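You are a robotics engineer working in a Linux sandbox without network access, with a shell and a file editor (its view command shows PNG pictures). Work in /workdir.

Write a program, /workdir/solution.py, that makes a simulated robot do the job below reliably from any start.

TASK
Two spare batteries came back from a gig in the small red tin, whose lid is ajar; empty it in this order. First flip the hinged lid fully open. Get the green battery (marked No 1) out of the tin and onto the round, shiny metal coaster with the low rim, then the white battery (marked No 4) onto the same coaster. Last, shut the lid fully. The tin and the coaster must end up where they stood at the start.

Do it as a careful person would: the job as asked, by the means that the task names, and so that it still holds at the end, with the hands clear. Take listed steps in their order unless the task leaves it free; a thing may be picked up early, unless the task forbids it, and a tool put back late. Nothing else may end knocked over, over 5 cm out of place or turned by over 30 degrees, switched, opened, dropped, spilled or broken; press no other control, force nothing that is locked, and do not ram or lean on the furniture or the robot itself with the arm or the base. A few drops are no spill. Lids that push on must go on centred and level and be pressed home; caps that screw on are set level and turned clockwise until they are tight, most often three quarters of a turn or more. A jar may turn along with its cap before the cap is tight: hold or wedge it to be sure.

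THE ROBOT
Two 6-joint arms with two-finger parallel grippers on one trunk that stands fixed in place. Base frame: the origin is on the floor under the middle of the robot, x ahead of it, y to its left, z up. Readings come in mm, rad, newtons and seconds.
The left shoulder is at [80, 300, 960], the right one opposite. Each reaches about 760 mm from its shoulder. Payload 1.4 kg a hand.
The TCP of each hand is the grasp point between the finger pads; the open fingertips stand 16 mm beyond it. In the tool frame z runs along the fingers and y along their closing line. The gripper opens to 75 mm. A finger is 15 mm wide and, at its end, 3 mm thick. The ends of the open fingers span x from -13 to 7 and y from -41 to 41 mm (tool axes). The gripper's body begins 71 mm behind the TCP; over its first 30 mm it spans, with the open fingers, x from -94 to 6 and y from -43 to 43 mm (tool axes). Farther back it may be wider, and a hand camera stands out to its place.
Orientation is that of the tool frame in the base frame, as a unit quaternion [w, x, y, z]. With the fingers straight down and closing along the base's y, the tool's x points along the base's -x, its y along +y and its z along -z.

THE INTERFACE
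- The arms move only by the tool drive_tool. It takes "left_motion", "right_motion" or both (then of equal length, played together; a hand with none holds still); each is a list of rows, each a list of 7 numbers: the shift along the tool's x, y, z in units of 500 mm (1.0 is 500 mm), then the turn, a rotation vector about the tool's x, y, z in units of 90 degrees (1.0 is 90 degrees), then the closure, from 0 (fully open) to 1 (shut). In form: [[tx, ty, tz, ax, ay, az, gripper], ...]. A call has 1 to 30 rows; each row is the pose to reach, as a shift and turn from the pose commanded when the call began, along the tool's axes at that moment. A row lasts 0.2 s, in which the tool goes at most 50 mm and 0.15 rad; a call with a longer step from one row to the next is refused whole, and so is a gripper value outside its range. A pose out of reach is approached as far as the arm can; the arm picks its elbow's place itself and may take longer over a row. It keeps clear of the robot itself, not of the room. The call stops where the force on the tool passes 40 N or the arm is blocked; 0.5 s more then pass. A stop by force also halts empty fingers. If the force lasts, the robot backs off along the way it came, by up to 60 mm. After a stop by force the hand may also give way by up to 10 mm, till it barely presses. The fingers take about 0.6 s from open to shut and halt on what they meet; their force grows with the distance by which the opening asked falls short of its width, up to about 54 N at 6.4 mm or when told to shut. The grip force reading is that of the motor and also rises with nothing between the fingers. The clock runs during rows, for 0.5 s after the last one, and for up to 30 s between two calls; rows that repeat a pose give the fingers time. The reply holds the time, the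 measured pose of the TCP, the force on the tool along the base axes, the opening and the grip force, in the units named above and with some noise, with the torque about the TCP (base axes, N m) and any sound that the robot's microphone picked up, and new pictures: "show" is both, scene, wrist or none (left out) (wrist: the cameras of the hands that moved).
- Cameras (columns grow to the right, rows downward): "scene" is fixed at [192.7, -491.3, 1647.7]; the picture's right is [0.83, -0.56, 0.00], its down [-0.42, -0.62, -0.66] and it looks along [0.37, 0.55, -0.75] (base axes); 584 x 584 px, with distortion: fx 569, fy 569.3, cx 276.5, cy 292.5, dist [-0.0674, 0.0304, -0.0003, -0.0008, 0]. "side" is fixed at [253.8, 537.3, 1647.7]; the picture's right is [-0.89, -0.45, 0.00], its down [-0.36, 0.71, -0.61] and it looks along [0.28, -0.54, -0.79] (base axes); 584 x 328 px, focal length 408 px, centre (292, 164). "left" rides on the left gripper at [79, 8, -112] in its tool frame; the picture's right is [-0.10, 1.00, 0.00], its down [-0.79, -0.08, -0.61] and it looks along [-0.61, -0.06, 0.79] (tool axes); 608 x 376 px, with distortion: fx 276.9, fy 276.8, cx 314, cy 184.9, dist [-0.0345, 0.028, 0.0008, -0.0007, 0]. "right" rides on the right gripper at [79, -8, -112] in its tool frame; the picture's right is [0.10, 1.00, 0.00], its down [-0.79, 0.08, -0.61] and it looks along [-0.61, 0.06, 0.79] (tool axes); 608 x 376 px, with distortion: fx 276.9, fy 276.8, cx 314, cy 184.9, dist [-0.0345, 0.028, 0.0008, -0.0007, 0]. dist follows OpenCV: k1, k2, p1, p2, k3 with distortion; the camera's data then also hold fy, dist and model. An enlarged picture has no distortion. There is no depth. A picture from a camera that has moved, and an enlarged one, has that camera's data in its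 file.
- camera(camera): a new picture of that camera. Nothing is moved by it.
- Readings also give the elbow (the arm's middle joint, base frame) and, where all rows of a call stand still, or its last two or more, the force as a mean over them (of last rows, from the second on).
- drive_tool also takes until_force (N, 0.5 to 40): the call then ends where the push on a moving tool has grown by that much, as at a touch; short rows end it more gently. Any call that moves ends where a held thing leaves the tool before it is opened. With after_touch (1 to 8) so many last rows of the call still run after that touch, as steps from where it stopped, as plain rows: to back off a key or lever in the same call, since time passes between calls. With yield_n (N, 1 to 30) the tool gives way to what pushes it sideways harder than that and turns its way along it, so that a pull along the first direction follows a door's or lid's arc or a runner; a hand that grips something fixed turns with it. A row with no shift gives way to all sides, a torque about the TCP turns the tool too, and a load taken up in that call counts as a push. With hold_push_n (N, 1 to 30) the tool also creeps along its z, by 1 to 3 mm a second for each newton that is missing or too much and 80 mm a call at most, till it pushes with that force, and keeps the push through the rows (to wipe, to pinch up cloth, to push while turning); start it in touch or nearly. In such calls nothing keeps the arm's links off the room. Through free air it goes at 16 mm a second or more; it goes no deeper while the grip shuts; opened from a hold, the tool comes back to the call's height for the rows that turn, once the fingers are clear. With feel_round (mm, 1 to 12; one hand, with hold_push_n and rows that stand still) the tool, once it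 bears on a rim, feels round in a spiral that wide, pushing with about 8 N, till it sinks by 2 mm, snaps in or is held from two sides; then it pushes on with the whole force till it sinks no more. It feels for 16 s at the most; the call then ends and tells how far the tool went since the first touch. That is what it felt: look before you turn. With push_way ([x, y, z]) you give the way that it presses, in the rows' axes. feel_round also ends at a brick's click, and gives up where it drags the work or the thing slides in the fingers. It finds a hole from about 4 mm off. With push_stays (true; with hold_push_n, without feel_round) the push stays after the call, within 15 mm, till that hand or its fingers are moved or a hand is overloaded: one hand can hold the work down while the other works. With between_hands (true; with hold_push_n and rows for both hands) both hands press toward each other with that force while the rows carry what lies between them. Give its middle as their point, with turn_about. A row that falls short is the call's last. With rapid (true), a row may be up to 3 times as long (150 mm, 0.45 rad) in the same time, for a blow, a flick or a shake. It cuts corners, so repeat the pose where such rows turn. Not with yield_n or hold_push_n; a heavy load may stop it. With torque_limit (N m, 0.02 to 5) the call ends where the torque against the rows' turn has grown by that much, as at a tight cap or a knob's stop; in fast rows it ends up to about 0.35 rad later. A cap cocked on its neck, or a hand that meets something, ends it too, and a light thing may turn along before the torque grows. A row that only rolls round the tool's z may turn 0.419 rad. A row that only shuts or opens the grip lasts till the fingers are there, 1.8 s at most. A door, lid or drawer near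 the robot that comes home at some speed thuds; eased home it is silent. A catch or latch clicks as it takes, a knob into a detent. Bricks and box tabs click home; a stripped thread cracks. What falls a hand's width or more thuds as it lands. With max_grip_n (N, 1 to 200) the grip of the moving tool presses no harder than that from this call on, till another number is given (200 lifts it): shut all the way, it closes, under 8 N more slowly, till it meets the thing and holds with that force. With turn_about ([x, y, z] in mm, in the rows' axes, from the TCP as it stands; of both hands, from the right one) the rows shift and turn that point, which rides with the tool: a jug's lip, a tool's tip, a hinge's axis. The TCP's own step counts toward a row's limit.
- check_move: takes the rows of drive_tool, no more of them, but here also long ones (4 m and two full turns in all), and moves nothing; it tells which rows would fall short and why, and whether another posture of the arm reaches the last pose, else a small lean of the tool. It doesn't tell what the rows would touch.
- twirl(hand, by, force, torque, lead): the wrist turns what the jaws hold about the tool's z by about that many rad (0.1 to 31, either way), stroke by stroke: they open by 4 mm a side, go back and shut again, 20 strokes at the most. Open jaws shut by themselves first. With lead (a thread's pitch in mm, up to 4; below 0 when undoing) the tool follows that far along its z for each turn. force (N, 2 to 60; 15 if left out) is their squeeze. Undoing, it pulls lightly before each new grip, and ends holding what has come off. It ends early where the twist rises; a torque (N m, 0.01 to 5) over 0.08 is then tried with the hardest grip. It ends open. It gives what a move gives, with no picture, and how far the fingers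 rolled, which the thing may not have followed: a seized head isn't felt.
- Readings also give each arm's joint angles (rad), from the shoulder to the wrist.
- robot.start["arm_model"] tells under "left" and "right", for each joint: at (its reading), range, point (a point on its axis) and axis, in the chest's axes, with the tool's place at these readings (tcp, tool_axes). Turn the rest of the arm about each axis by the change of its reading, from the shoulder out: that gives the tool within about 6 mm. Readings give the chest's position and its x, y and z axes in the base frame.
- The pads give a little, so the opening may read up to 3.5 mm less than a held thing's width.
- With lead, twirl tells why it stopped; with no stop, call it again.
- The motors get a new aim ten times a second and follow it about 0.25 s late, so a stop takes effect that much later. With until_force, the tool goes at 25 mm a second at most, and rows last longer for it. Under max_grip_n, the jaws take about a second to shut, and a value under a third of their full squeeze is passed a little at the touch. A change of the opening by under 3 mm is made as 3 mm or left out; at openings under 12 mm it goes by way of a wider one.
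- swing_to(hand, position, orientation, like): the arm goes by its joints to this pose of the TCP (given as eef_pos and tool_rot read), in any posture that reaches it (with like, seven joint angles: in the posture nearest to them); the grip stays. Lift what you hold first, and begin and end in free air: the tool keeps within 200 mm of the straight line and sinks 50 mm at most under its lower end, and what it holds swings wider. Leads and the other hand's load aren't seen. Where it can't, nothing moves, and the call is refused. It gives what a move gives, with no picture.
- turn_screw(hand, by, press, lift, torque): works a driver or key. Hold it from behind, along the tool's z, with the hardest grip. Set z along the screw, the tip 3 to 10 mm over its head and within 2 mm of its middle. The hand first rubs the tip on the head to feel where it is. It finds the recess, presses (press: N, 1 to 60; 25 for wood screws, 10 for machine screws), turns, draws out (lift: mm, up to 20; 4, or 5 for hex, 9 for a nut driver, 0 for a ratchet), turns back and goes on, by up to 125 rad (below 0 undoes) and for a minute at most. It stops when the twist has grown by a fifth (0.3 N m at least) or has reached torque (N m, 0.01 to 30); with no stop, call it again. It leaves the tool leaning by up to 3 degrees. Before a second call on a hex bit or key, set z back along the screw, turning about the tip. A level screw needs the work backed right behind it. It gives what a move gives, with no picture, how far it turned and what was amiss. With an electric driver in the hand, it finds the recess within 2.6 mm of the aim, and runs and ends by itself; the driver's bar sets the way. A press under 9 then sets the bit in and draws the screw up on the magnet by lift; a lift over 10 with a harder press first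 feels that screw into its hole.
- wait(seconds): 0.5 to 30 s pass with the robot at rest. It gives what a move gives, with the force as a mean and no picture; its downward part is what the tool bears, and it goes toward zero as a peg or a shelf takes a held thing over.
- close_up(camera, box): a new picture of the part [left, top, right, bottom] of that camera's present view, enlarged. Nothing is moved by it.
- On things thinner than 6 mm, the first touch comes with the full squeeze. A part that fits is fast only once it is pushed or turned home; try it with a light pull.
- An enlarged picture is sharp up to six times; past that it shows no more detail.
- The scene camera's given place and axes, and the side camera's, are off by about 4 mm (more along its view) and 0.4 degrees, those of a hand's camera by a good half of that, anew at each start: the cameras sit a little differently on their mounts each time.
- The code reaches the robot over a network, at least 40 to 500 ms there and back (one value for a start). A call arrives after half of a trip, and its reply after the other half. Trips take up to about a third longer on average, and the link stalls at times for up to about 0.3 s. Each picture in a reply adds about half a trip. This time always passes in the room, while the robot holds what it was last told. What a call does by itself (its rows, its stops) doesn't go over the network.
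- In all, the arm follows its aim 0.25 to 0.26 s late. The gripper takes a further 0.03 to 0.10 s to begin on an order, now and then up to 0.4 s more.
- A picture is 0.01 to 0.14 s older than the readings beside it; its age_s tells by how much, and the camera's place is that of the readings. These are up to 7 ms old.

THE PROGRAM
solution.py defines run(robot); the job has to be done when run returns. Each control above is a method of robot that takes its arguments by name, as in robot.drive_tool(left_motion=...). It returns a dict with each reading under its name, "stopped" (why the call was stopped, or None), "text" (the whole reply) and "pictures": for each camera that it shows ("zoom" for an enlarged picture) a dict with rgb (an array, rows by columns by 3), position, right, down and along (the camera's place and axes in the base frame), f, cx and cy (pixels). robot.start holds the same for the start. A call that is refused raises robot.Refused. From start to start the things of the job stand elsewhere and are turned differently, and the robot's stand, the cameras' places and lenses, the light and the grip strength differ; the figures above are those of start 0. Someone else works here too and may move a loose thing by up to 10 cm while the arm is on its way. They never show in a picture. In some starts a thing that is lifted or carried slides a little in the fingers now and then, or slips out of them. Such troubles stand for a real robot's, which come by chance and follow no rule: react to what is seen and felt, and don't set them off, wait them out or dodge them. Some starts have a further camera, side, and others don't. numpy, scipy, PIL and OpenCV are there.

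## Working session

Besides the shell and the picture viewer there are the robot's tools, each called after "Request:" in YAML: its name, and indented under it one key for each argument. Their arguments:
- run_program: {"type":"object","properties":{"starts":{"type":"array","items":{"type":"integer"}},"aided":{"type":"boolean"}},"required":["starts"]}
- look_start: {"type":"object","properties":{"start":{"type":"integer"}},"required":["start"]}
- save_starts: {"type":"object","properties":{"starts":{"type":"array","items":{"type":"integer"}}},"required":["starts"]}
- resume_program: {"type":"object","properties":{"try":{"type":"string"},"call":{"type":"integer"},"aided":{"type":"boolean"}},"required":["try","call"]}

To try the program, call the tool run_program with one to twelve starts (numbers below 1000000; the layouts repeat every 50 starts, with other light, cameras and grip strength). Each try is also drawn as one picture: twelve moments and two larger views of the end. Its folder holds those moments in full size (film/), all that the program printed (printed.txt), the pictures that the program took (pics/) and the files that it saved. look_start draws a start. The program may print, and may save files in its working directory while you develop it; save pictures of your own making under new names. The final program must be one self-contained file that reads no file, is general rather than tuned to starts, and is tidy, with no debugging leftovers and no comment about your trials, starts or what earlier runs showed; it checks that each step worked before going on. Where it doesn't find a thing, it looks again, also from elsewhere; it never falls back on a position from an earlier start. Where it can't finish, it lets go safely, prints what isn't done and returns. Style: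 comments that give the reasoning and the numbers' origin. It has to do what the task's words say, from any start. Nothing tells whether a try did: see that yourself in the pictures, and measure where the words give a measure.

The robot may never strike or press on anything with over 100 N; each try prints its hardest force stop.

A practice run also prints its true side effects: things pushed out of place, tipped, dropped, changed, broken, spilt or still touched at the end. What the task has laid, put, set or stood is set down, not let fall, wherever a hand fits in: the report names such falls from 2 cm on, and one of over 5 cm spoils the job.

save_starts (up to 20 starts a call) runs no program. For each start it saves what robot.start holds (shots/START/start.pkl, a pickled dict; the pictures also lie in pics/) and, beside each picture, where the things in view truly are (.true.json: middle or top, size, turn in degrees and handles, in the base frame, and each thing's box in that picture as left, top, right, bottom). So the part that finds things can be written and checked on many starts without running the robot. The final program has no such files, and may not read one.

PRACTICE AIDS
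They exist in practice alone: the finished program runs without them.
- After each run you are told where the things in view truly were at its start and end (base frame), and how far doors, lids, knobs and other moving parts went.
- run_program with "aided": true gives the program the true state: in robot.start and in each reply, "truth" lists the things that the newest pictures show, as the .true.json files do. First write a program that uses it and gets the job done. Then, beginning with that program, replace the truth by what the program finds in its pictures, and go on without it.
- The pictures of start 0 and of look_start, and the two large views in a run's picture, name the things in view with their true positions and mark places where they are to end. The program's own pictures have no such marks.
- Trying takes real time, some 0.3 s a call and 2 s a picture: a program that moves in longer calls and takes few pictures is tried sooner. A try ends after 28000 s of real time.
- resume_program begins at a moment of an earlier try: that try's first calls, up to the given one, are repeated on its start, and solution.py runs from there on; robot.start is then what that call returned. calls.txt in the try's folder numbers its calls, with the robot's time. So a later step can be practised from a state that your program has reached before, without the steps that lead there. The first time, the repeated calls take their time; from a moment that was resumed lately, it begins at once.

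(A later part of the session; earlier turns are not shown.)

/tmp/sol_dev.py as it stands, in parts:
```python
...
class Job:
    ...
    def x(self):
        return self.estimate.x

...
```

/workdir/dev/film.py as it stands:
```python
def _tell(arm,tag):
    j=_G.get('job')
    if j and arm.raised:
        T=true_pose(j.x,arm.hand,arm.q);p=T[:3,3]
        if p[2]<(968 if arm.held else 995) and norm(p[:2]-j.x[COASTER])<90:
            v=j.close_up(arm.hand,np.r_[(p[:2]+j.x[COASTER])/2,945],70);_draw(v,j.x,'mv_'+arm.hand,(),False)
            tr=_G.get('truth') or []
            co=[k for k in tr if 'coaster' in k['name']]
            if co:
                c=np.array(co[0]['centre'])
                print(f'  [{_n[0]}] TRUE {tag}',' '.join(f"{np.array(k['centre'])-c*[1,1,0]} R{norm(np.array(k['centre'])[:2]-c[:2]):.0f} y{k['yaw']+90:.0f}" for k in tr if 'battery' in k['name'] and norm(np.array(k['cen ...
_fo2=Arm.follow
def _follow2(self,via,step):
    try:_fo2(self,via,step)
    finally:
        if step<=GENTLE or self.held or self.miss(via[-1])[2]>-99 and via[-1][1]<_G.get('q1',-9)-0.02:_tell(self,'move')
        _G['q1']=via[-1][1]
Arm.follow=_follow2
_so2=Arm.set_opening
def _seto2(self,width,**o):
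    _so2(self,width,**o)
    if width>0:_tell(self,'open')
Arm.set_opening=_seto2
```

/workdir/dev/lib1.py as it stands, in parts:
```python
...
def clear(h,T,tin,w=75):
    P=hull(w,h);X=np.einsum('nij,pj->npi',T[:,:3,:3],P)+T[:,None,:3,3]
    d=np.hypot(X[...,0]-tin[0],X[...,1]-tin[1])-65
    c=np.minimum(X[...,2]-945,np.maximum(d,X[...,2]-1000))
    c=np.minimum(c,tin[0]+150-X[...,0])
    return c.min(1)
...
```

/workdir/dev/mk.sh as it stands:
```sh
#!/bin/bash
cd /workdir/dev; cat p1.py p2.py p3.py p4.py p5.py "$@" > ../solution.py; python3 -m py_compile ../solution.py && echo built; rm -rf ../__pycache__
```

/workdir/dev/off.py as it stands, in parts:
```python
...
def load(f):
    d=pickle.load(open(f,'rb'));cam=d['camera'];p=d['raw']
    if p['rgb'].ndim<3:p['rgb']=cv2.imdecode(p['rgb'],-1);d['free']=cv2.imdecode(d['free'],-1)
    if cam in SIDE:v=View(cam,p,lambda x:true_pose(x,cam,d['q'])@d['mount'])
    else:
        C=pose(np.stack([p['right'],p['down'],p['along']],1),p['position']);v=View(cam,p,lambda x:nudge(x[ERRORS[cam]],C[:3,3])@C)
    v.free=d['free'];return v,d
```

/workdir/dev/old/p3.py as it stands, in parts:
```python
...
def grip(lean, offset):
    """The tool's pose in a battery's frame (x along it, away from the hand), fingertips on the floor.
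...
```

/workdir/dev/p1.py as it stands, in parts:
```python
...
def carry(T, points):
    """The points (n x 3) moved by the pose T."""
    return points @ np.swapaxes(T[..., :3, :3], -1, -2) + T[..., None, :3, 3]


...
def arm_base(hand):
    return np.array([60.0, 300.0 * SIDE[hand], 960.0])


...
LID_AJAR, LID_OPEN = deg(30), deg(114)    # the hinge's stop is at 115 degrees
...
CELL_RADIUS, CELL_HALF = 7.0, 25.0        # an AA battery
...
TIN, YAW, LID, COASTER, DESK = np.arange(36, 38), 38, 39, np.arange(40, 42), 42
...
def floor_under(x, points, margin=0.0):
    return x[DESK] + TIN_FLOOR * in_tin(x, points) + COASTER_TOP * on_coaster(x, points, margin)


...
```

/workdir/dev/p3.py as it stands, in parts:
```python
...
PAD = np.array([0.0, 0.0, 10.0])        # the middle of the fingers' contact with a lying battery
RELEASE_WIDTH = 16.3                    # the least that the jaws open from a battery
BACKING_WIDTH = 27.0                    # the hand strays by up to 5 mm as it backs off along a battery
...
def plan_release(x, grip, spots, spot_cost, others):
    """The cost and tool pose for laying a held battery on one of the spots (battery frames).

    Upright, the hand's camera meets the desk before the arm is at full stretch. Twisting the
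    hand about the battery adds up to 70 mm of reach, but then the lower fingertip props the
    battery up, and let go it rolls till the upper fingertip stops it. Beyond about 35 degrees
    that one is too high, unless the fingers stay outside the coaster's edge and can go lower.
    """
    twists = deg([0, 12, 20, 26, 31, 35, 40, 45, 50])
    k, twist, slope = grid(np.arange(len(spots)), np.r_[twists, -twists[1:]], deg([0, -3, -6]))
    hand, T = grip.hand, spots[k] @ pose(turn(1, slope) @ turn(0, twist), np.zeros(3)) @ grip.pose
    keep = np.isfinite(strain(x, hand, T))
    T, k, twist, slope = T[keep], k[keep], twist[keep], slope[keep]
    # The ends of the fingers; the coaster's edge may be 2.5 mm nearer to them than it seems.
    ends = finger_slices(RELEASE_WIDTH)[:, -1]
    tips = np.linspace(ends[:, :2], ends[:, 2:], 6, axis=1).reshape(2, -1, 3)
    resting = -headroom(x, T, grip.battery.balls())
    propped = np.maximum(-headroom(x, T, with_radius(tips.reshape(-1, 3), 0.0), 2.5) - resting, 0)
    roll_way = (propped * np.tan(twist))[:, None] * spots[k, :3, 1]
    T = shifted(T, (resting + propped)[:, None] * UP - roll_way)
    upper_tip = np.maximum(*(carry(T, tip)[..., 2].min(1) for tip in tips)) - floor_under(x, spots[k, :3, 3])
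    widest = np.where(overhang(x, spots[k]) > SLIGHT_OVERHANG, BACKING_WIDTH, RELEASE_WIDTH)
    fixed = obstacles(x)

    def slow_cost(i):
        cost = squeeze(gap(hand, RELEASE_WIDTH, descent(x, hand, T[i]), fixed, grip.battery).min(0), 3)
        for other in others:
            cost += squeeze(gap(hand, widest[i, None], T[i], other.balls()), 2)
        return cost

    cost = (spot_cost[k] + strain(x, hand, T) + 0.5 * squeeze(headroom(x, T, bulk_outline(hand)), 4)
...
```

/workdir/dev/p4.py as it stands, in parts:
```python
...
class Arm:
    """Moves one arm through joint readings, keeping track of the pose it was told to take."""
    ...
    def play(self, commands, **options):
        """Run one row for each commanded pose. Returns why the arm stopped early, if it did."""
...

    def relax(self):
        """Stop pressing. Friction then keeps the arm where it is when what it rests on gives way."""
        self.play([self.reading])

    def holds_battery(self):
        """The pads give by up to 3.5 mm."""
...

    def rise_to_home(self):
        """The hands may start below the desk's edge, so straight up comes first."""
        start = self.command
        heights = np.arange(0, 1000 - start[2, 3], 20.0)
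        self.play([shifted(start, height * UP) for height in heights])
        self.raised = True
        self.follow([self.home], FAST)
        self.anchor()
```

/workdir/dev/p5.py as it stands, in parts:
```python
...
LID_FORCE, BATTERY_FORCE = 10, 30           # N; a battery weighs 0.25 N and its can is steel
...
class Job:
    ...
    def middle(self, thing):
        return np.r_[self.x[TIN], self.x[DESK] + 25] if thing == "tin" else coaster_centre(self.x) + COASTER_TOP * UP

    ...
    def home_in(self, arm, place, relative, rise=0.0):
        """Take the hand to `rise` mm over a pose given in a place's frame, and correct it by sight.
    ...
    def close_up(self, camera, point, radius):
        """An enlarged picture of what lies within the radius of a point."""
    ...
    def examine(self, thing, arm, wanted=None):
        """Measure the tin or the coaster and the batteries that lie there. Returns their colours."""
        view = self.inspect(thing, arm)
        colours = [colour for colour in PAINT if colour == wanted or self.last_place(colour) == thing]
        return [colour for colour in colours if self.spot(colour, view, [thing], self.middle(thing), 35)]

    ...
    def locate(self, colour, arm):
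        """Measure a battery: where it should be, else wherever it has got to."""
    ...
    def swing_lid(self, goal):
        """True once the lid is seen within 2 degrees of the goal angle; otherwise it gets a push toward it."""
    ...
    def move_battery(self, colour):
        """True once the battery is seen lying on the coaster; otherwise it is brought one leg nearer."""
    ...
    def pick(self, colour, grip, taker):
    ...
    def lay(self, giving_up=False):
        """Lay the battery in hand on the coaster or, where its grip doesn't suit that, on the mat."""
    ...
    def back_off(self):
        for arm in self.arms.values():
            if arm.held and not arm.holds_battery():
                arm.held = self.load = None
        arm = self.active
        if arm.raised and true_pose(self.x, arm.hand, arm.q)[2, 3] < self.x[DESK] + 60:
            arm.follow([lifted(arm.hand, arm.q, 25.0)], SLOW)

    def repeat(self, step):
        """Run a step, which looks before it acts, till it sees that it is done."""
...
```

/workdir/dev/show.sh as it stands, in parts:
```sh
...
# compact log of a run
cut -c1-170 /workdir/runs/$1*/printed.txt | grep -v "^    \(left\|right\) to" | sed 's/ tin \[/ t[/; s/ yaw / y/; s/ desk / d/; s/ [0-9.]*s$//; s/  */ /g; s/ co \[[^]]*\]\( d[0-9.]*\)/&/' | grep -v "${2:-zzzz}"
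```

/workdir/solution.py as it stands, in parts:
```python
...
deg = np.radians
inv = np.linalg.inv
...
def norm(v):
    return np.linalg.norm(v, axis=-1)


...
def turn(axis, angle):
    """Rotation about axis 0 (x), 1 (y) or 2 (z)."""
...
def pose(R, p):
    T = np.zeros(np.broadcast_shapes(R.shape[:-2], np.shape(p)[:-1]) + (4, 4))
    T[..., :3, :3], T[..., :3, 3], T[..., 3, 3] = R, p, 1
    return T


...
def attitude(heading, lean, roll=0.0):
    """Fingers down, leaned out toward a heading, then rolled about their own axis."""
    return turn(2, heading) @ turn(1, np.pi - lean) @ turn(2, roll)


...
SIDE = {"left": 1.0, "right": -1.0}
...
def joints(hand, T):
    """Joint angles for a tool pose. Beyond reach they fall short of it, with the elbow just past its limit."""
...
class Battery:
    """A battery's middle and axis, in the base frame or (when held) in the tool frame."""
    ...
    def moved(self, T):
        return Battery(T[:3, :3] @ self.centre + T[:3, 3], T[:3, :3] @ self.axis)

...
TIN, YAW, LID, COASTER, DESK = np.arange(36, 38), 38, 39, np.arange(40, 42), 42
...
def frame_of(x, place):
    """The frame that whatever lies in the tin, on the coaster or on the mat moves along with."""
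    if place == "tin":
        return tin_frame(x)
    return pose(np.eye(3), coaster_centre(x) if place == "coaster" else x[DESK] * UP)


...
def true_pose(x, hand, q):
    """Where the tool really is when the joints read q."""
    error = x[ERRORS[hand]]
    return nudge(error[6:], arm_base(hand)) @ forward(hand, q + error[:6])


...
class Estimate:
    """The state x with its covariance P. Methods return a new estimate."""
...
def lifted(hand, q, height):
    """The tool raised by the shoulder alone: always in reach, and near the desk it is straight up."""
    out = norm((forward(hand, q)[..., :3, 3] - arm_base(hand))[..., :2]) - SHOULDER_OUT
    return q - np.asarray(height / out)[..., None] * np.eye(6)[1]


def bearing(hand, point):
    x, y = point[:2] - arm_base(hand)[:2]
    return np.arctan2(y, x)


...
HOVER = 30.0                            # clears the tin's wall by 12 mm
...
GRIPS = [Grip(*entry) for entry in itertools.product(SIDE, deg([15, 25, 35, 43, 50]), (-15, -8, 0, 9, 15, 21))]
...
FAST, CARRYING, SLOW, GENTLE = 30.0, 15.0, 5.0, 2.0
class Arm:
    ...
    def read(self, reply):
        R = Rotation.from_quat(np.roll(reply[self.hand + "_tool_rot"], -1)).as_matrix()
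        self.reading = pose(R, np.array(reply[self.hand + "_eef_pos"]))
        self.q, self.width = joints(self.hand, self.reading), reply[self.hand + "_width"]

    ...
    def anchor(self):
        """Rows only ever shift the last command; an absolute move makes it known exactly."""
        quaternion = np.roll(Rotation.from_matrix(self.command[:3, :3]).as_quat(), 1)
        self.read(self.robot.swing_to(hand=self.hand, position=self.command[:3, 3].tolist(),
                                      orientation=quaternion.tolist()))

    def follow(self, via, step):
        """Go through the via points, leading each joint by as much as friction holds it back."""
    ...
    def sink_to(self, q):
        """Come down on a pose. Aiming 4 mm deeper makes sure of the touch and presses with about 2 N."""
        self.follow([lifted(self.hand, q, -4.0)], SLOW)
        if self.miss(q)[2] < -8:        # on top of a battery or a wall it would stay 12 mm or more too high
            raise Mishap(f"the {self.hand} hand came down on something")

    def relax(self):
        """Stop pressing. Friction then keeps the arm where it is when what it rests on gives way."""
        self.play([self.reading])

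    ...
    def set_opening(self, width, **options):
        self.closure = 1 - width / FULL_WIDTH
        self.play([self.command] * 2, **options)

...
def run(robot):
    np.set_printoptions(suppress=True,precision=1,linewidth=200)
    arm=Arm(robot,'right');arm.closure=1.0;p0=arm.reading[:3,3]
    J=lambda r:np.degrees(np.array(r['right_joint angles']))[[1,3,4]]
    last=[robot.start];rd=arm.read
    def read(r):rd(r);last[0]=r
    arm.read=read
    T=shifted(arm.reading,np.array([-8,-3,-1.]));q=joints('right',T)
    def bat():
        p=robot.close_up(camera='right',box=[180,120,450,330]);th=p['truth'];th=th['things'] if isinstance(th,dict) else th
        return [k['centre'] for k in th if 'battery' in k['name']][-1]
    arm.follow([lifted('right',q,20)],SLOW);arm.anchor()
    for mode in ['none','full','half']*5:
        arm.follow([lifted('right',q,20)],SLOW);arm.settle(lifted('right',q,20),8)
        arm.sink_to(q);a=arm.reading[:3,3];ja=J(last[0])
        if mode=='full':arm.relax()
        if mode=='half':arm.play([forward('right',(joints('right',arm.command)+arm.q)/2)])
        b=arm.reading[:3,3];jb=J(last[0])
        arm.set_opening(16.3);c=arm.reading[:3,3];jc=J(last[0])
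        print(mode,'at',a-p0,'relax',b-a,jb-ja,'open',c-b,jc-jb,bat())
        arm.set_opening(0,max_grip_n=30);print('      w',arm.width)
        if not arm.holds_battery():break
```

Request:
resume_program:
  try: "025_start110"
  call: 115
  aided: true

```text
start 110: the program ran to its end; ended at 254 s after 23 calls; force stops 0; side effects: none; picture: runs/029_start110/film.png
truly, at the start (base frame, mm): pick tin lid middle [621.0, 1.0, 971.0], turned to 29.6 degrees (shut 0.0, open 115.0); rechargeable battery middle [608.0, 10.0, 942.0], turned -90.0 degrees; metal coaster middle [775.0, -147.0, 937.0], turned 172.0 degrees; rechargeable battery middle [633.0, -10.0, 942.0], turned -90.0 degrees; keypad full stop key middle [620.0, 288.0, 946.0], slid to -0.0 (shut 0.0, open 2.0); keypad zero key middle [620.0, 316.0, 946.0], slid to -0.0 (shut 0.0, open 2.0); clear key middle [620.0, 269.0, 946.0], slid to -0.0 (shut 0.0, open 2.0); right arrow key middle [620.0, 349.0, 946.0], slid to -0.0 (shut 0.0, open 2.0); down arrow key middle [620.0, 368.0, 946.0], slid to -0.0 (shut 0.0, open 2.0); left arrow key middle [620.0, 386.0, 946.0], slid to -0.0 (shut 0.0, open 2.0); keypad two key middle [640.0, 306.0, 947.0], slid to -0.0 (shut 0.0, open 2.0); keypad three key middle [640.0, 288.0, 947.0], slid to -0.0 (shut 0.0, open 2.0); keypad one key middle [640.0, 325.0, 947.0], slid to -0.0 (shut 0.0, open 2.0); keypad enter key middle [640.0, 269.0, 947.0], slid to -0.0 (shut 0.0, open 2.0); right control key middle [620.0, 416.0, 946.0], slid to -0.0 (shut 0.0, open 2.0); up arrow key middle [640.0, 368.0, 947.0], slid to -0.0 (shut 0.0, open 2.0)
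truly, at the end (base frame, mm): pick tin lid middle [650.0, 36.0, 987.0], turned to 114.4 degrees (shut 0.0, open 115.0); rechargeable battery middle [772.0, -169.0, 948.0], turned -56.0 degrees; metal coaster middle [775.0, -147.0, 937.0], turned 172.0 degrees; rechargeable battery middle [762.0, -156.0, 948.0], turned -51.0 degrees; desk mat middle [682.0, 13.0, 932.0], turned -90.0 degrees; speaker key middle [904.0, -238.0, 973.0], slid to -0.0 (shut 0.0, open 2.0); desk middle [873.0, -16.0, 889.0], slid to 0.1 (shut 0.0, open 170.0); pick tin middle [620.0, 0.0, 943.0], turned -40.0 degrees; small speaker middle [928.0, -240.0, 965.0], turned -94.0 degrees; earbud case middle [886.0, -294.0, 1058.0], turned -90.0 degrees; keypad full stop key middle [620.0, 288.0, 946.0], slid to -0.0 (shut 0.0, open 2.0); keypad zero key middle [620.0, 316.0, 946.0], slid to -0.0 (shut 0.0, open 2.0); clear key middle [620.0, 269.0, 946.0], slid to -0.0 (shut 0.0, open 2.0); right arrow key middle [620.0, 349.0, 946.0], slid to -0.0 (shut 0.0, open 2.0); down arrow key middle [620.0, 368.0, 946.0], slid to -0.0 (shut 0.0, open 2.0); tablet middle [889.0, 9.0, 1091.0], turned -90.0 degrees
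truly, parts that move: pick tin lid turns from 0 (shut) to 115 (open) degrees: 29.6 at the start, 29.6 to 114.4 on the way, 114.4 at the end; keypad full stop key slides from 0 (shut) to 2 (open) mm: -0 at the start, -0 to -0 on the way, -0 at the end; keypad zero key slides from 0 (shut) to 2 (open) mm: -0 at the start, -0 to -0 on the way, -0 at the end; clear key slides from 0 (shut) to 2 (open) mm: -0 at the start, -0 to -0 on the way, -0 at the end; right arrow key slides from 0 (shut) to 2 (open) mm: -0 at the start, -0 to -0 on the way, -0 at the end; down arrow key slides from 0 (shut) to 2 (open) mm: -0 at the start, -0 to -0 on the way, -0 at the end; left arrow key slides from 0 (shut) to 2 (open) mm: -0 at the start, -0 to -0 on the way, -0 at the end; keypad two key slides from 0 (shut) to 2 (open) mm: -0 at the start, -0 to -0 on the way, -0 at the end
none at [-8.2 -2.8 -2.6] relax [0. 0. 0.] [0. 0. 0.] open [ 1.5 -0.1  2.2] [ 0.  -0.2 -0.3] [753.0, -147.0, 948.0]
      w 13.0
full at [-7.1 -3.2 -0.5] relax [0.3 0.  0.8] [-0.1  0.  -0.3] open [-0.2 -0.2  0.1] [0.  0.1 0. ] [752.0, -146.0, 948.0]
      w 12.7
half at [-6.9 -2.8  0.1] relax [-0.4 -0.2 -0.2] [ 0.  -0.2  0.4] open [0.9 0.1 3.1] [ 0.  -0.3 -0.2] [752.0, -146.0, 948.0]
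      w 0.0
```

```bash
cd /workdir/dev; cut -c1-150 ../runs/025_start101/printed.txt | awk '/^LAY green cost 4.0/{n=42} n>0{print;n--}' | sed 's/  */ /g' | tail -28; sed -n 84,104p ../runs/025_start101/calls.txt | tr '\n' ';'
```

```text
 [36] fit tin right q 0.94 s 2.2 tin [630.3 98.9] yaw -39.8 lid 113.5 co [786.1 -59.1] desk 932.9 0.1s
 right to [ 666.4 -80.9 1039.3] miss [-1.3 3.2 -0.4] w 75.1 t 138.2 F [-7.1, -1.3, -1.8]
 [37] fit coaster right q 1.00 s 0.7 tin [629.8 99. ] yaw -39.8 lid 113.5 co [786.1 -59.2] desk 932.9 0.1s
 right to [ 532.3 -54.6 1026.4] miss [1.4 1.5 4.3] w 75.1 t 147.5 F [3.6, 2.9, 0.2]
 [38] fit tin right q 0.85 s 0.7 tin [629.6 99.2] yaw -39.9 lid 113.5 co [786.2 -59.2] desk 932.9 0.2s
 [39] fit coaster right q 0.00 s 0.0 tin [629.6 99.2] yaw -39.9 lid 113.5 co [786.2 -59.2] desk 932.9 0.1s
 [40] green 0.83 mat [587.2 -28.8 939.9] yaw -17 true [578. -27. 940.] 0.3s
PICK green cost 4.9 w 32.0 at [559.8 -20.4 948.1]
 open 32.0 -> 31.8 t 149.8
 right to [553.5 -19.4 975.4] miss [-0.7 0.1 1.9] w 31.8 t 156.9 F [1.5, 1.1, 1.3]
 right to [553.4 -19.4 941.7] miss [-1.4 -2.1 -3.9] w 31.8 t 159.5 F [2.0, 0.9, 3.0]
 open 0.0 -> 12.9 t 161.5
 right to [553.5 -19.4 975.4] miss [0.6 0.3 5.4] w 12.9 t 164.7 F [1.6, 2.6, -0.6]
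LAY green cost 11.7 at [772. -89. 947.9] yaw 50 twist -45 slope 0
 right to [ 742.1 -105.5 979.2] miss [3.1 2.3 0.4] w 12.9 t 169.7 F [-7.9, -1.8, -0.6]
 [41] fit coaster right q 0.89 s 1.1 tin [629.8 99.5] yaw -40.1 lid 113.5 co [786.7 -59.3] desk 932.7 0.1s
 right to [ 743.7 -107.2 980.8] miss [ 1.4 -0. 3.2] w 12.9 t 171.5 F [-8.3, -2.7, -1.8]
 right to [ 743.7 -107.2 980.8] miss [ 1. -0.2 7.8] w 12.9 t 172.9 F [-1.2, -0.4, -0.9]
 right to [ 743.7 -107.2 980.8] miss [0.4 1.2 4.8] w 12.9 t 174.4 F [7.3, 2.0, 0.3]
 [42] fit coaster right q 0.90 s 0.4 tin [629.8 99.6] yaw -40.1 lid 113.5 co [786.7 -59.2] desk 932.7 0.1s
 right to [ 743.7 -106.9 981.5] miss [ 0. -0.5 1.2] w 12.9 t 176.2 F [1.9, 1.0, -1.2]
 right to [ 743.9 -106.8 947.5] miss [ 0. 0.2 -3.3] w 12.9 t 179.2 F [-7.5, -2.4, 0.4]
 [43] TRUE move [-13. -32. 948.] R35 y50 coaster [777. -55.]
 open 16.3 -> 15.9 t 181.1
 [44] TRUE open [-13. -31. 948.] R34 y50 coaster [777. -55.]
 open 27.0 -> 27.0 t 183.9
 [45] TRUE open [-13. -31. 948.] R34 y50 coaster [777. -55.]
 right to [ 731.1 -122.2 951.4] miss [-0.8 -4.5 -1.5] w 27.0 t 188.0 F [8.2, 3.6, 0.3]
84 138.2 s close_up;85 143.9 s drive_tool;86 147.5 s drive_tool;87 147.6 s close_up;88 147.8 s close_up;89 148.0 s close_up;90 149.8 s drive_tool;91 155.6 s drive_tool;92 156.9 s drive_tool;93 159.5 s drive_tool;94 161.5 s drive_tool;95 164.7 s drive_tool;96 169.7 s drive_tool;97 169.8 s close_up;98 171.5 s drive_tool;99 172.9 s drive_tool;100 174.4 s drive_tool;101 174.5 s close_up;102 176.2 s drive_tool;103 179.2 s drive_tool;104 179.3 s close_up;
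```

```bash
cd /workdir/dev; cat > mkres.py <<'EOF'
# python3 mkres.py run vNN script.py : builds a solution that restores the job from a saved view
import pickle,sys,numpy as np
d=pickle.load(open(f'../runs/{sys.argv[1]}/{sys.argv[2]}.pkl','rb'))
src=''.join(open(f'p{k}.py').read() for k in range(1,6))
src+=f'''
np.set_printoptions(suppress=True,precision=1,linewidth=200)
class _Proxy:
    def __init__(s,r):s._r=r;s.start=dict(r.start);s.Refused=r.Refused;s.truth=[]
    def __getattr__(s,k):
        f=getattr(s._r,k)
        def g(**kw):
            r=f(**kw);s.last=r
            if r.get('truth'):s.truth=r['truth']['things'] if isinstance(r['truth'],dict) else r['truth']
            return r
        return g
def restore(robot):
    robot=_Proxy(robot);robot.start['pictures']={{}}
    for c in ('scene','left','right'):robot.start['pictures'][c]=robot.camera(camera=c)['pictures'][c]
    robot.start.update({{k:v for k,v in robot.wait(seconds=0.5).items() if k!='pictures'}})
    job=Job(robot);job.estimate=Estimate(np.array({d['x'].tolist()}),np.array({d['P'].tolist()}))
    arm=job.active=job.arms[{d['camera']!r}];arm.mount=np.array({d['mount'].tolist()});arm.raised=arm.calibrated=True
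    arm.home=joints(arm.hand,pose(attitude(0,deg(25)),[427,300*SIDE[arm.hand],1060]))
    job.lid_guesses=[job.x[LID]];arm.anchor()
    job.batteries={{k:Battery(np.array(c),np.array(a)) for k,(c,a) in { {k:(c.tolist(),a.tolist()) for k,(c,a) in d['batteries'].items()} }.items()}}
    return job,arm,robot
def grip_named(h,l,o):return GRIPS[30*(h=='right')+6*(15,25,35,43,50).index(l)+(-15,-8,0,9,15,21).index(o)]
'''
open('../solution.py','w').write(src+open(sys.argv[3]).read())
EOF
cat > e9.py <<'EOF'
def run(robot):
    job,arm,robot=restore(robot);grip=grip_named('right',50,9)
    home=job.batteries['green'].centre.copy()
    def true():
        job.close_up('right',home,70);return min((np.array(k['centre']) for k in robot.truth if 'battery' in k['name']),key=lambda c:norm(c-home))
    for n,mode in enumerate(['A','B','C','D']*5):
        try:
            job.locate('green',arm);job.pick('green',grip,grip)
        except Mishap as m:print(m);job.back_off();continue
        tw=deg(26)*(-1)**(n//4)
        T=pose(turn(2,bearing('right',home)),np.r_[home[:2],job.x[DESK]+7+3.5])@pose(turn(0,tw),np.zeros(3))@grip.pose
        q=job.home_in(arm,'mat',inv(frame_of(job.x,'mat'))@T,HOVER);arm.sink_to(q)
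        t0=true();a=arm.reading[:3,3]
        arm.relax()
        if mode in 'BD':arm.set_opening(0,max_grip_n=4 if mode=='B' else 1)
        b=arm.reading[:3,3];w=arm.width
        if mode=='C':arm.set_opening(16.3,max_grip_n=2)
        else:arm.set_opening(w+3.2)
        c=arm.reading[:3,3];robot.wait(seconds=1)
        t1=true()
        print(mode,'relax',b-a,'w',w,'open',c-b,arm.width,'battery',t0[2],t1-t0)
        job.batteries['green']=arm.held.moved(true_pose(job.x,arm.hand,q));arm.held=job.load=None
        arm.follow([lifted('right',q,HOVER)],SLOW)
EOF
python3 mkres.py 025_start101 v40 e9.py; python3 -m py_compile ../solution.py
```

```text
(no output)
```

Request:
resume_program:
  try: "025_start101"
  call: 89
  aided: true

```text
start 101: the program ran to its end; ended at 964 s after 429 calls; force stops 0; side effects: none; picture: runs/030_start101/film.png
truly, at the start (base frame, mm): pick tin lid middle [621.0, 101.0, 971.0], turned to 29.6 degrees (shut 0.0, open 115.0); rechargeable battery middle [608.0, 110.0, 942.0], turned -90.0 degrees; metal coaster middle [777.0, -55.0, 937.0], turned -169.0 degrees; rechargeable battery middle [633.0, 90.0, 942.0], turned -90.0 degrees; clear key middle [620.0, 369.0, 946.0], slid to -0.0 (shut 0.0, open 2.0); keypad full stop key middle [620.0, 388.0, 946.0], slid to -0.0 (shut 0.0, open 2.0); keypad zero key middle [620.0, 416.0, 946.0], slid to -0.0 (shut 0.0, open 2.0); keypad enter key middle [640.0, 369.0, 947.0], slid to -0.0 (shut 0.0, open 2.0); keypad three key middle [640.0, 388.0, 947.0], slid to -0.0 (shut 0.0, open 2.0); keypad two key middle [640.0, 406.0, 947.0], slid to -0.0 (shut 0.0, open 2.0); right arrow key middle [620.0, 449.0, 946.0], slid to -0.0 (shut 0.0, open 2.0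); keypad one key middle [640.0, 425.0, 947.0], slid to -0.0 (shut 0.0, open 2.0); keypad equals key middle [661.0, 369.0, 948.0], slid to -0.0 (shut 0.0, open 2.0); down arrow key middle [620.0, 468.0, 946.0], slid to -0.0 (shut 0.0, open 2.0); keypad six key middle [661.0, 388.0, 948.0], slid to -0.0 (shut 0.0, open 2.0); mouse pad middle [685.0, -301.0, 934.0], turned -90.0 degrees
truly, at the end (base frame, mm): pick tin lid middle [650.0, 136.0, 986.0], turned to 115.0 degrees (shut 0.0, open 115.0); rechargeable battery middle [575.0, -23.0, 940.0], turned -64.0 degrees; metal coaster middle [777.0, -55.0, 937.0], turned -169.0 degrees; rechargeable battery middle [633.0, 89.0, 942.0], turned -90.0 degrees; pick tin middle [620.0, 100.0, 943.0], turned -40.0 degrees; desk mat middle [682.0, 113.0, 932.0], turned -90.0 degrees; clear key middle [620.0, 369.0, 946.0], slid to -0.0 (shut 0.0, open 2.0); keypad full stop key middle [620.0, 388.0, 946.0], slid to -0.0 (shut 0.0, open 2.0); keypad enter key middle [640.0, 369.0, 947.0], slid to -0.0 (shut 0.0, open 2.0); keypad zero key middle [620.0, 416.0, 946.0], slid to -0.0 (shut 0.0, open 2.0); keypad three key middle [640.0, 388.0, 947.0], slid to -0.0 (shut 0.0, open 2.0); keypad two key middle [640.0, 406.0, 947.0], slid to -0.0 (shut 0.0, open 2.0); right arrow key middle [620.0, 449.0, 946.0], slid to -0.0 (shut 0.0, open 2.0); keypad equals key middle [661.0, 369.0, 948.0], slid to -0.0 (shut 0.0, open 2.0); keypad one key middle [640.0, 425.0, 947.0], slid to -0.0 (shut 0.0, open 2.0); keypad six key middle [661.0, 388.0, 948.0], slid to -0.0 (shut 0.0, open 2.0)
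truly, parts that move: pick tin lid turns from 0 (shut) to 115 (open) degrees: 29.6 at the start, 29.6 to 115 on the way, 115 at the end; clear key slides from 0 (shut) to 2 (open) mm: -0 at the start, -0 to -0 on the way, -0 at the end; keypad full stop key slides from 0 (shut) to 2 (open) mm: -0 at the start, -0 to -0 on the way, -0 at the end; keypad zero key slides from 0 (shut) to 2 (open) mm: -0 at the start, -0 to -0 on the way, -0 at the end; keypad enter key slides from 0 (shut) to 2 (open) mm: -0 at the start, -0 to -0 on the way, -0 at the end; keypad three key slides from 0 (shut) to 2 (open) mm: -0 at the start, -0 to -0 on the way, -0 at the end; keypad two key slides from 0 (shut) to 2 (open) mm: -0 at the start, -0 to -0 on the way, -0 at the end; right arrow key slides from 0 (shut) to 2 (open) mm: -0 at the start, -0 to -0 on the way, -0 at the end
A relax [ 0.  -0.5  0.5] w 12.9 open [0.1 3.  1.8] 15.9 battery 944.0 [-3.  5. -4.]
B relax [-0.2  0.8  0.7] w 13.7 open [-0.1  1.9  1.9] 16.6 battery 944.0 [-2.  4. -4.]
C relax [-0.1  0.3  0.5] w 12.9 open [-0.2  1.4  2.4] 16.3 battery 944.0 [-3.  6. -4.]
D relax [0.1 0.4 0.9] w 13.7 open [0.2 0.6 0.7] 16.6 battery 944.0 [-2.  4. -4.]
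A relax [ 0.3 -0.9  0.4] w 12.9 open [ 1.5 -0.5  2.6] 15.9 battery 944.0 [ 3. -5. -4.]
B relax [ 0.2 -0.3  0.4] w 13.3 open [ 1.  -0.9  1.7] 17.0 battery 943.0 [ 3. -5. -3.]
C relax [0.2 0.4 0.5] w 12.9 open [ 2.1 -1.7  1.9] 16.6 battery 943.0 [ 3. -5. -3.]
D relax [ 1.5 -1.4  0.7] w 13.7 open [0.7 0.1 1.1] 16.6 battery 944.0 [ 3. -4. -4.]
A relax [-0.1  0.   0.5] w 12.9 open [0.  2.2 1.9] 15.9 battery 944.0 [-1.  4. -4.]
B relax [0.3 0.  0.7] w 13.7 open [-0.7  1.8  1.6] 16.6 battery 944.0 [-3.  6. -4.]
C relax [0.1 0.1 0.6] w 12.9 open [-0.5  1.6  2.1] 16.3 battery 943.0 [-3.  5. -3.]
D relax [-0.2  0.6  1.2] w 13.7 open [0.5 0.9 1. ] 17.8 battery 944.0 [-2.  3. -4.]
A relax [-0.3  0.5  0.7] w 12.9 open [ 1.9 -1.9  2.2] 15.9 battery 944.0 [ 2. -3. -4.]
B relax [ 0.7 -1.2  0.9] w 13.7 open [ 1.7 -1.4  1.5] 16.6 battery 944.0 [ 3. -5. -4.]
C relax [ 0.4 -0.8  0.7] w 12.9 open [ 1.6 -0.9  1.3] 16.3 battery 943.0 [ 2. -4. -3.]
D relax [0.1 0.9 0.6] w 13.7 open [ 1.  -2.2  1.3] 17.8 battery 944.0 [ 3. -4. -4.]
A relax [-0.1 -0.5  0.7] w 12.9 open [0.1 2.4 2. ] 15.9 battery 944.0 [-2.  5. -4.]
B relax [0.1 0.5 0.3] w 13.7 open [0.3 1.4 1.1] 17.0 battery 944.0 [-2.  5. -4.]
C relax [ 0.7 -1.4  0.3] w 12.9 open [-0.2  2.   1.8] 16.3 battery 943.0 [-1.  2. -3.]
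D relax [ 0.1 -0.2  0.7] w 13.7 open [0.  0.8 0.7] 17.8 battery 944.0 [-1.  2. -4.]
```

```bash
cd /workdir/dev; python3 - <<'EOF'
s=open('p4.py').read()
s=s.replace('''    def relax(self):
        """Stop pressing. Friction then keeps the arm where it is when what it rests on gives way."""
        self.play([self.reading])

''','')
s=s.replace('''    def rise_to_home(''','''    def let_go(self):
        """Open by the least step that the jaws make, with as little of a jolt as can be."""
        self.play([self.reading])               # once it no longer presses, friction keeps the arm where it is
        self.set_opening(0.0, max_grip_n=1)     # out of a hard squeeze the jaws spring open and kick the hand up
        self.set_opening(max(self.width, 2 * CELL_RADIUS - 1) + 3.1)
        self.robot.wait(seconds=1.0)            # for the battery to come to rest between the fingers

    def rise_to_home(''')
open('p4.py','w').write(s)
s=open('p5.py').read()
s=s.replace('''        arm.relax()
        arm.set_opening(RELEASE_WIDTH)
        self.robot.wait(seconds=1.0)            # for the battery to come to rest between the fingers
''','''        arm.let_go()
''')
open('p5.py','w').write(s)
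s=open('p3.py').read()
s=s.replace("RELEASE_WIDTH = 16.3                    # the least that the jaws open from a battery","RELEASE_WIDTH = 17.0                    # the least that the jaws open from a battery")
s=s.replace('''    upper_tip = np.maximum(*(carry(T, tip)[..., 2].min(1) for tip in tips)) - floor_under(x, spots[k, :3, 3])
''','''    upper_tip = np.maximum(*(carry(T, tip)[..., 2].min(1) for tip in tips)) - floor_under(x, spots[k, :3, 3])
    upper_tip += np.minimum(propped, 2.5)       # a finger that opens against the floor kicks the hand up
''')
s=s.replace("Beyond about 35 degrees\n","Beyond about 25 degrees\n")
open('p3.py','w').write(s)
EOF
timeout 550 python3 t_carry.py 0 1 2 3 7 10 12 21 23 26 35 44 46 48 49 11 13 18 25 32 34 40 41 45 | sed 's/ [0-9.]*s / /; s/ [0-9.]*s$//'; ./mk.sh dbg.py film.py
```

```text
0 [734 -16] | l43/-8 p8 →r50/21 p5 r6.7 tw -31 sl 0 fall 0.0 R 31>20 || l43/0 p3 →r43/21 p3 r8.8 tw -35 sl -3 fall 0.7 R 30>19
1 [777 -55] | l43/0 p8 →r50/21 p5 r11.5 tw -45 sl 0 fall 0.0 R 33>21 || l43/0 p3 →r43/21 p3 r12.0 tw -45 sl -3 fall 0.4 R 32>23
2 [760  -3] | l43/-8 p8 →r50/21 p5 r11.7 tw -45 sl 0 fall 0.0 R 33>21 || l43/0 p3 →r50/21 p5 r10.5 tw -40 sl -0 fall 0.0 R 32>23
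3 [745 -70] | l50/-8 p11 →r50/21 p5 r6.1 tw -26 sl 0 fall 0.0 R 31>20 || r50/-8 p8 →r43/21 p3 r9.1 tw -26 sl -6 fall 1.3 R 30>19
7 [737 -31] | l43/-8 p8 →r50/21 p5 r6.4 tw -31 sl 0 fall 0.0 R 31>20 || l43/0 p3 →r43/21 p3 r8.6 tw -35 sl -3 fall 0.7 R 30>19
10 [ 775 -147] | r50/-8 p13 →r50/21 p5 r6.7 tw -31 sl 0 fall 0.0 R 31>20 || r50/-8 p8 →r43/21 p3 r8.8 tw -35 sl -3 fall 0.7 R 30>19
12 [752  -3] | l43/-8 p8 →r50/21 p5 r10.3 tw -35 sl -3 fall 1.0 R 32>20 || l43/0 p3 →r50/21 p5 r8.8 tw -40 sl -0 fall 0.0 R 30>20
21 [ 780 -126] | r50/-8 p13 →r50/21 p5 r7.9 tw -35 sl 0 fall 0.2 R 31>20 || r50/-8 p8 →r43/21 p3 r9.7 tw -40 sl -3 fall 0.7 R 30>19
23 [ 779 -122] | r50/-8 p13 →r50/21 p5 r7.9 tw -35 sl 0 fall 0.2 R 31>20 || r50/-8 p8 →r43/21 p3 r9.7 tw -40 sl -3 fall 0.7 R 30>19
26 [ 780 -130] | r50/-8 p13 →r50/21 p5 r7.7 tw -35 sl 0 fall 0.2 R 31>20 || r50/-8 p8 →r43/21 p3 r9.6 tw -40 sl -3 fall 0.7 R 30>19
35 [764  -7] | l43/0 p8 →r50/21 p5 r11.9 tw -45 sl 0 fall 0.0 R 33>21 || l43/0 p3 →r50/21 p5 r10.8 tw -40 sl -0 fall 0.0 R 32>23
44 [734 -53] | l35/0 p6 →r43/21 p3 r7.8 tw -26 sl -6 fall 1.0 R 32>20 || l35/0 p2 →r43/21 p3 r7.7 tw -35 sl -0 fall 0.0 R 30>20
46 [760 -11] | l43/0 p8 →r50/21 p5 r11.4 tw -45 sl 0 fall 0.0 R 33>21 || l43/0 p3 →r50/21 p5 r10.2 tw -40 sl -0 fall 0.0 R 32>23
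48 [767   9] | l43/-8 p8 →r50/21 p5 r14.2 tw -45 sl -3 fall 0.9 R 33>21 || l43/0 p3 →r43/21 p3 r13.8 tw -45 sl -6 fall 1.3 R 31>22
49 [733 -85] | l50/-8 p11 →r43/21 p3 r6.8 tw -26 sl -3 fall 0.4 R 31>20 || r50/-8 p8 r9.3 tw -20 sl -6 fall 2.6 R 19
11 [681 -46] | l35/0 p6 →r50/9 p3 r1.4 tw 0 sl 0 fall 0.0 R 17 || l35/0 p2 →r43/15 p2 r4.6 tw 0 sl -6 fall 2.2 R 20
13 [703  39] | l35/0 p6 →l50/21 p5 r4.3 tw -12 sl -0 fall 0.2 R 29>18 || l35/0 p2 →l50/21 p5 r7.3 tw 0 sl 0 fall 0.0 R 30>20
18 [679 -73] | l43/-8 p8 →r43/9 p1 r2.6 tw 0 sl -6 fall 2.2 R 13 || r50/-8 p6 r3.7 tw 0 sl 0 fall 0.0 R 19
25 [711 -79] | l43/-8 p8 →r50/9 p3 r3.4 tw 0 sl -3 fall 1.1 R 17 || l43/0 p3 →r50/21 p5 r3.4 tw 0 sl 0 fall 0.0 R 19
32 [ 682 -103] | r50/-8 p12 r1.3 tw 0 sl 0 fall 0.0 R 13 || r50/-8 p6 r2.8 tw 0 sl 0 fall 0.0 R 20
34 [671 -91] | r50/-8 p12 r0.7 tw 0 sl 0 fall 0.0 R 13 || r50/-8 p6 r2.2 tw 0 sl 0 fall 0.0 R 20
40 [703 -99] | l43/-8 p8 →r43/15 p2 r3.3 tw 0 sl -6 fall 2.2 R 17 || r50/-8 p6 r5.3 tw -12 sl -3 fall 1.8 R 20
41 [680  24] | l35/0 p6 →l50/15 p4 r1.5 tw 0 sl 0 fall 0.0 R 17 || l50/-8 p4 r7.1 tw -12 sl -3 fall 1.8 R 22
45 [ 676 -101] | r50/-8 p12 r0.8 tw 0 sl 0 fall 0.0 R 13 || r50/-8 p6 r2.3 tw 0 sl 0 fall 0.0 R 20
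built
```

```bash
cd /workdir/dev; cat > st1.py <<'EOF'
np.set_printoptions(suppress=True,precision=1,linewidth=200)
_T=[None]
class _Proxy:
    def __init__(s,r):s._r=r;s.start=r.start;s.Refused=r.Refused;s.truth=[]
    def __getattr__(s,k):
        f=getattr(s._r,k)
        def g(**kw):
            r=f(**kw);s.last=r
            if r.get('truth'):s.truth=r['truth']['things'] if isinstance(r['truth'],dict) else r['truth']
            return r
        return g
def grip_named(h,l,o):return GRIPS[30*(h=='right')+6*(15,25,35,43,50).index(l)+(-15,-8,0,9,15,21).index(o)]
def run(robot):
    import sys
    robot=_Proxy(robot);job=Job(robot)
    job.repeat(job.survey);job.repeat(lambda:job.swing_lid(LID_OPEN));job.repeat(lambda:job.move_battery('green'))
    hand=min(SIDE,key=lambda h:norm(job.x[COASTER]-arm_base(h)[:2]));arm=job.arms[hand];log=[]
    def true(tag):
        job.close_up(hand,job.middle('coaster'),80)
        try:
            c=[np.array(k['centre']) for k in robot.truth if 'coaster' in k['name']][0]
            b=min((k for k in robot.truth if 'battery' in k['name']),key=lambda k:norm(k['centre']-c));d=b['centre']-c*[1,1,0]
            log.append(f"{tag} {d[0]:.0f},{d[1]:.0f}"+(f" z{d[2]:.0f}" if d[2]!=948 else '')+f" y{(b['yaw']+180)%180-90:.0f}")
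        except Exception:log.append(tag+' ?')
    lg=Arm.let_go
    def let_go(self):
        true('held');a=self.reading[:3,3];lg(self);log.append(f'jump {self.reading[:3,3]-a} w{self.width}');true('free')
    Arm.let_go=let_go
    so=Arm.set_opening
    def set_opening(self,w,**o):
        so(self,w,**o)
        if w==BACKING_WIDTH:log.append(f'w{self.width}')
        if w==0 and o.get('max_grip_n')==LID_FORCE:true('backed')
    Arm.set_opening=set_opening
    for n,tw in enumerate([45,40,50,35]*3):
        grip=grip_named(hand,(50,43)[n//4%2],21);log.clear()
        try:
            job.examine('coaster',arm);job.locate('green',arm);job.pick('green',grip,grip)
            _T[0]=tw;job.lay();_T[0]=None;true('end')
        except Mishap as m:print(m);_T[0]=None;job.back_off()
        print(tw,' | '.join(log))
EOF
cat p1.py p2.py p3.py p4.py p5.py st1.py | sed 's/twists = deg(\[0, 12, 20, 26, 31, 35, 40, 45, 50\])/twists = deg([_T[0]]*2 if _T[0] else [0, 12, 20, 26, 31, 35, 40, 45, 50])/' > ../solution.py; grep -c "_T\[0\]\]" ../solution.py
```

```text
1
```

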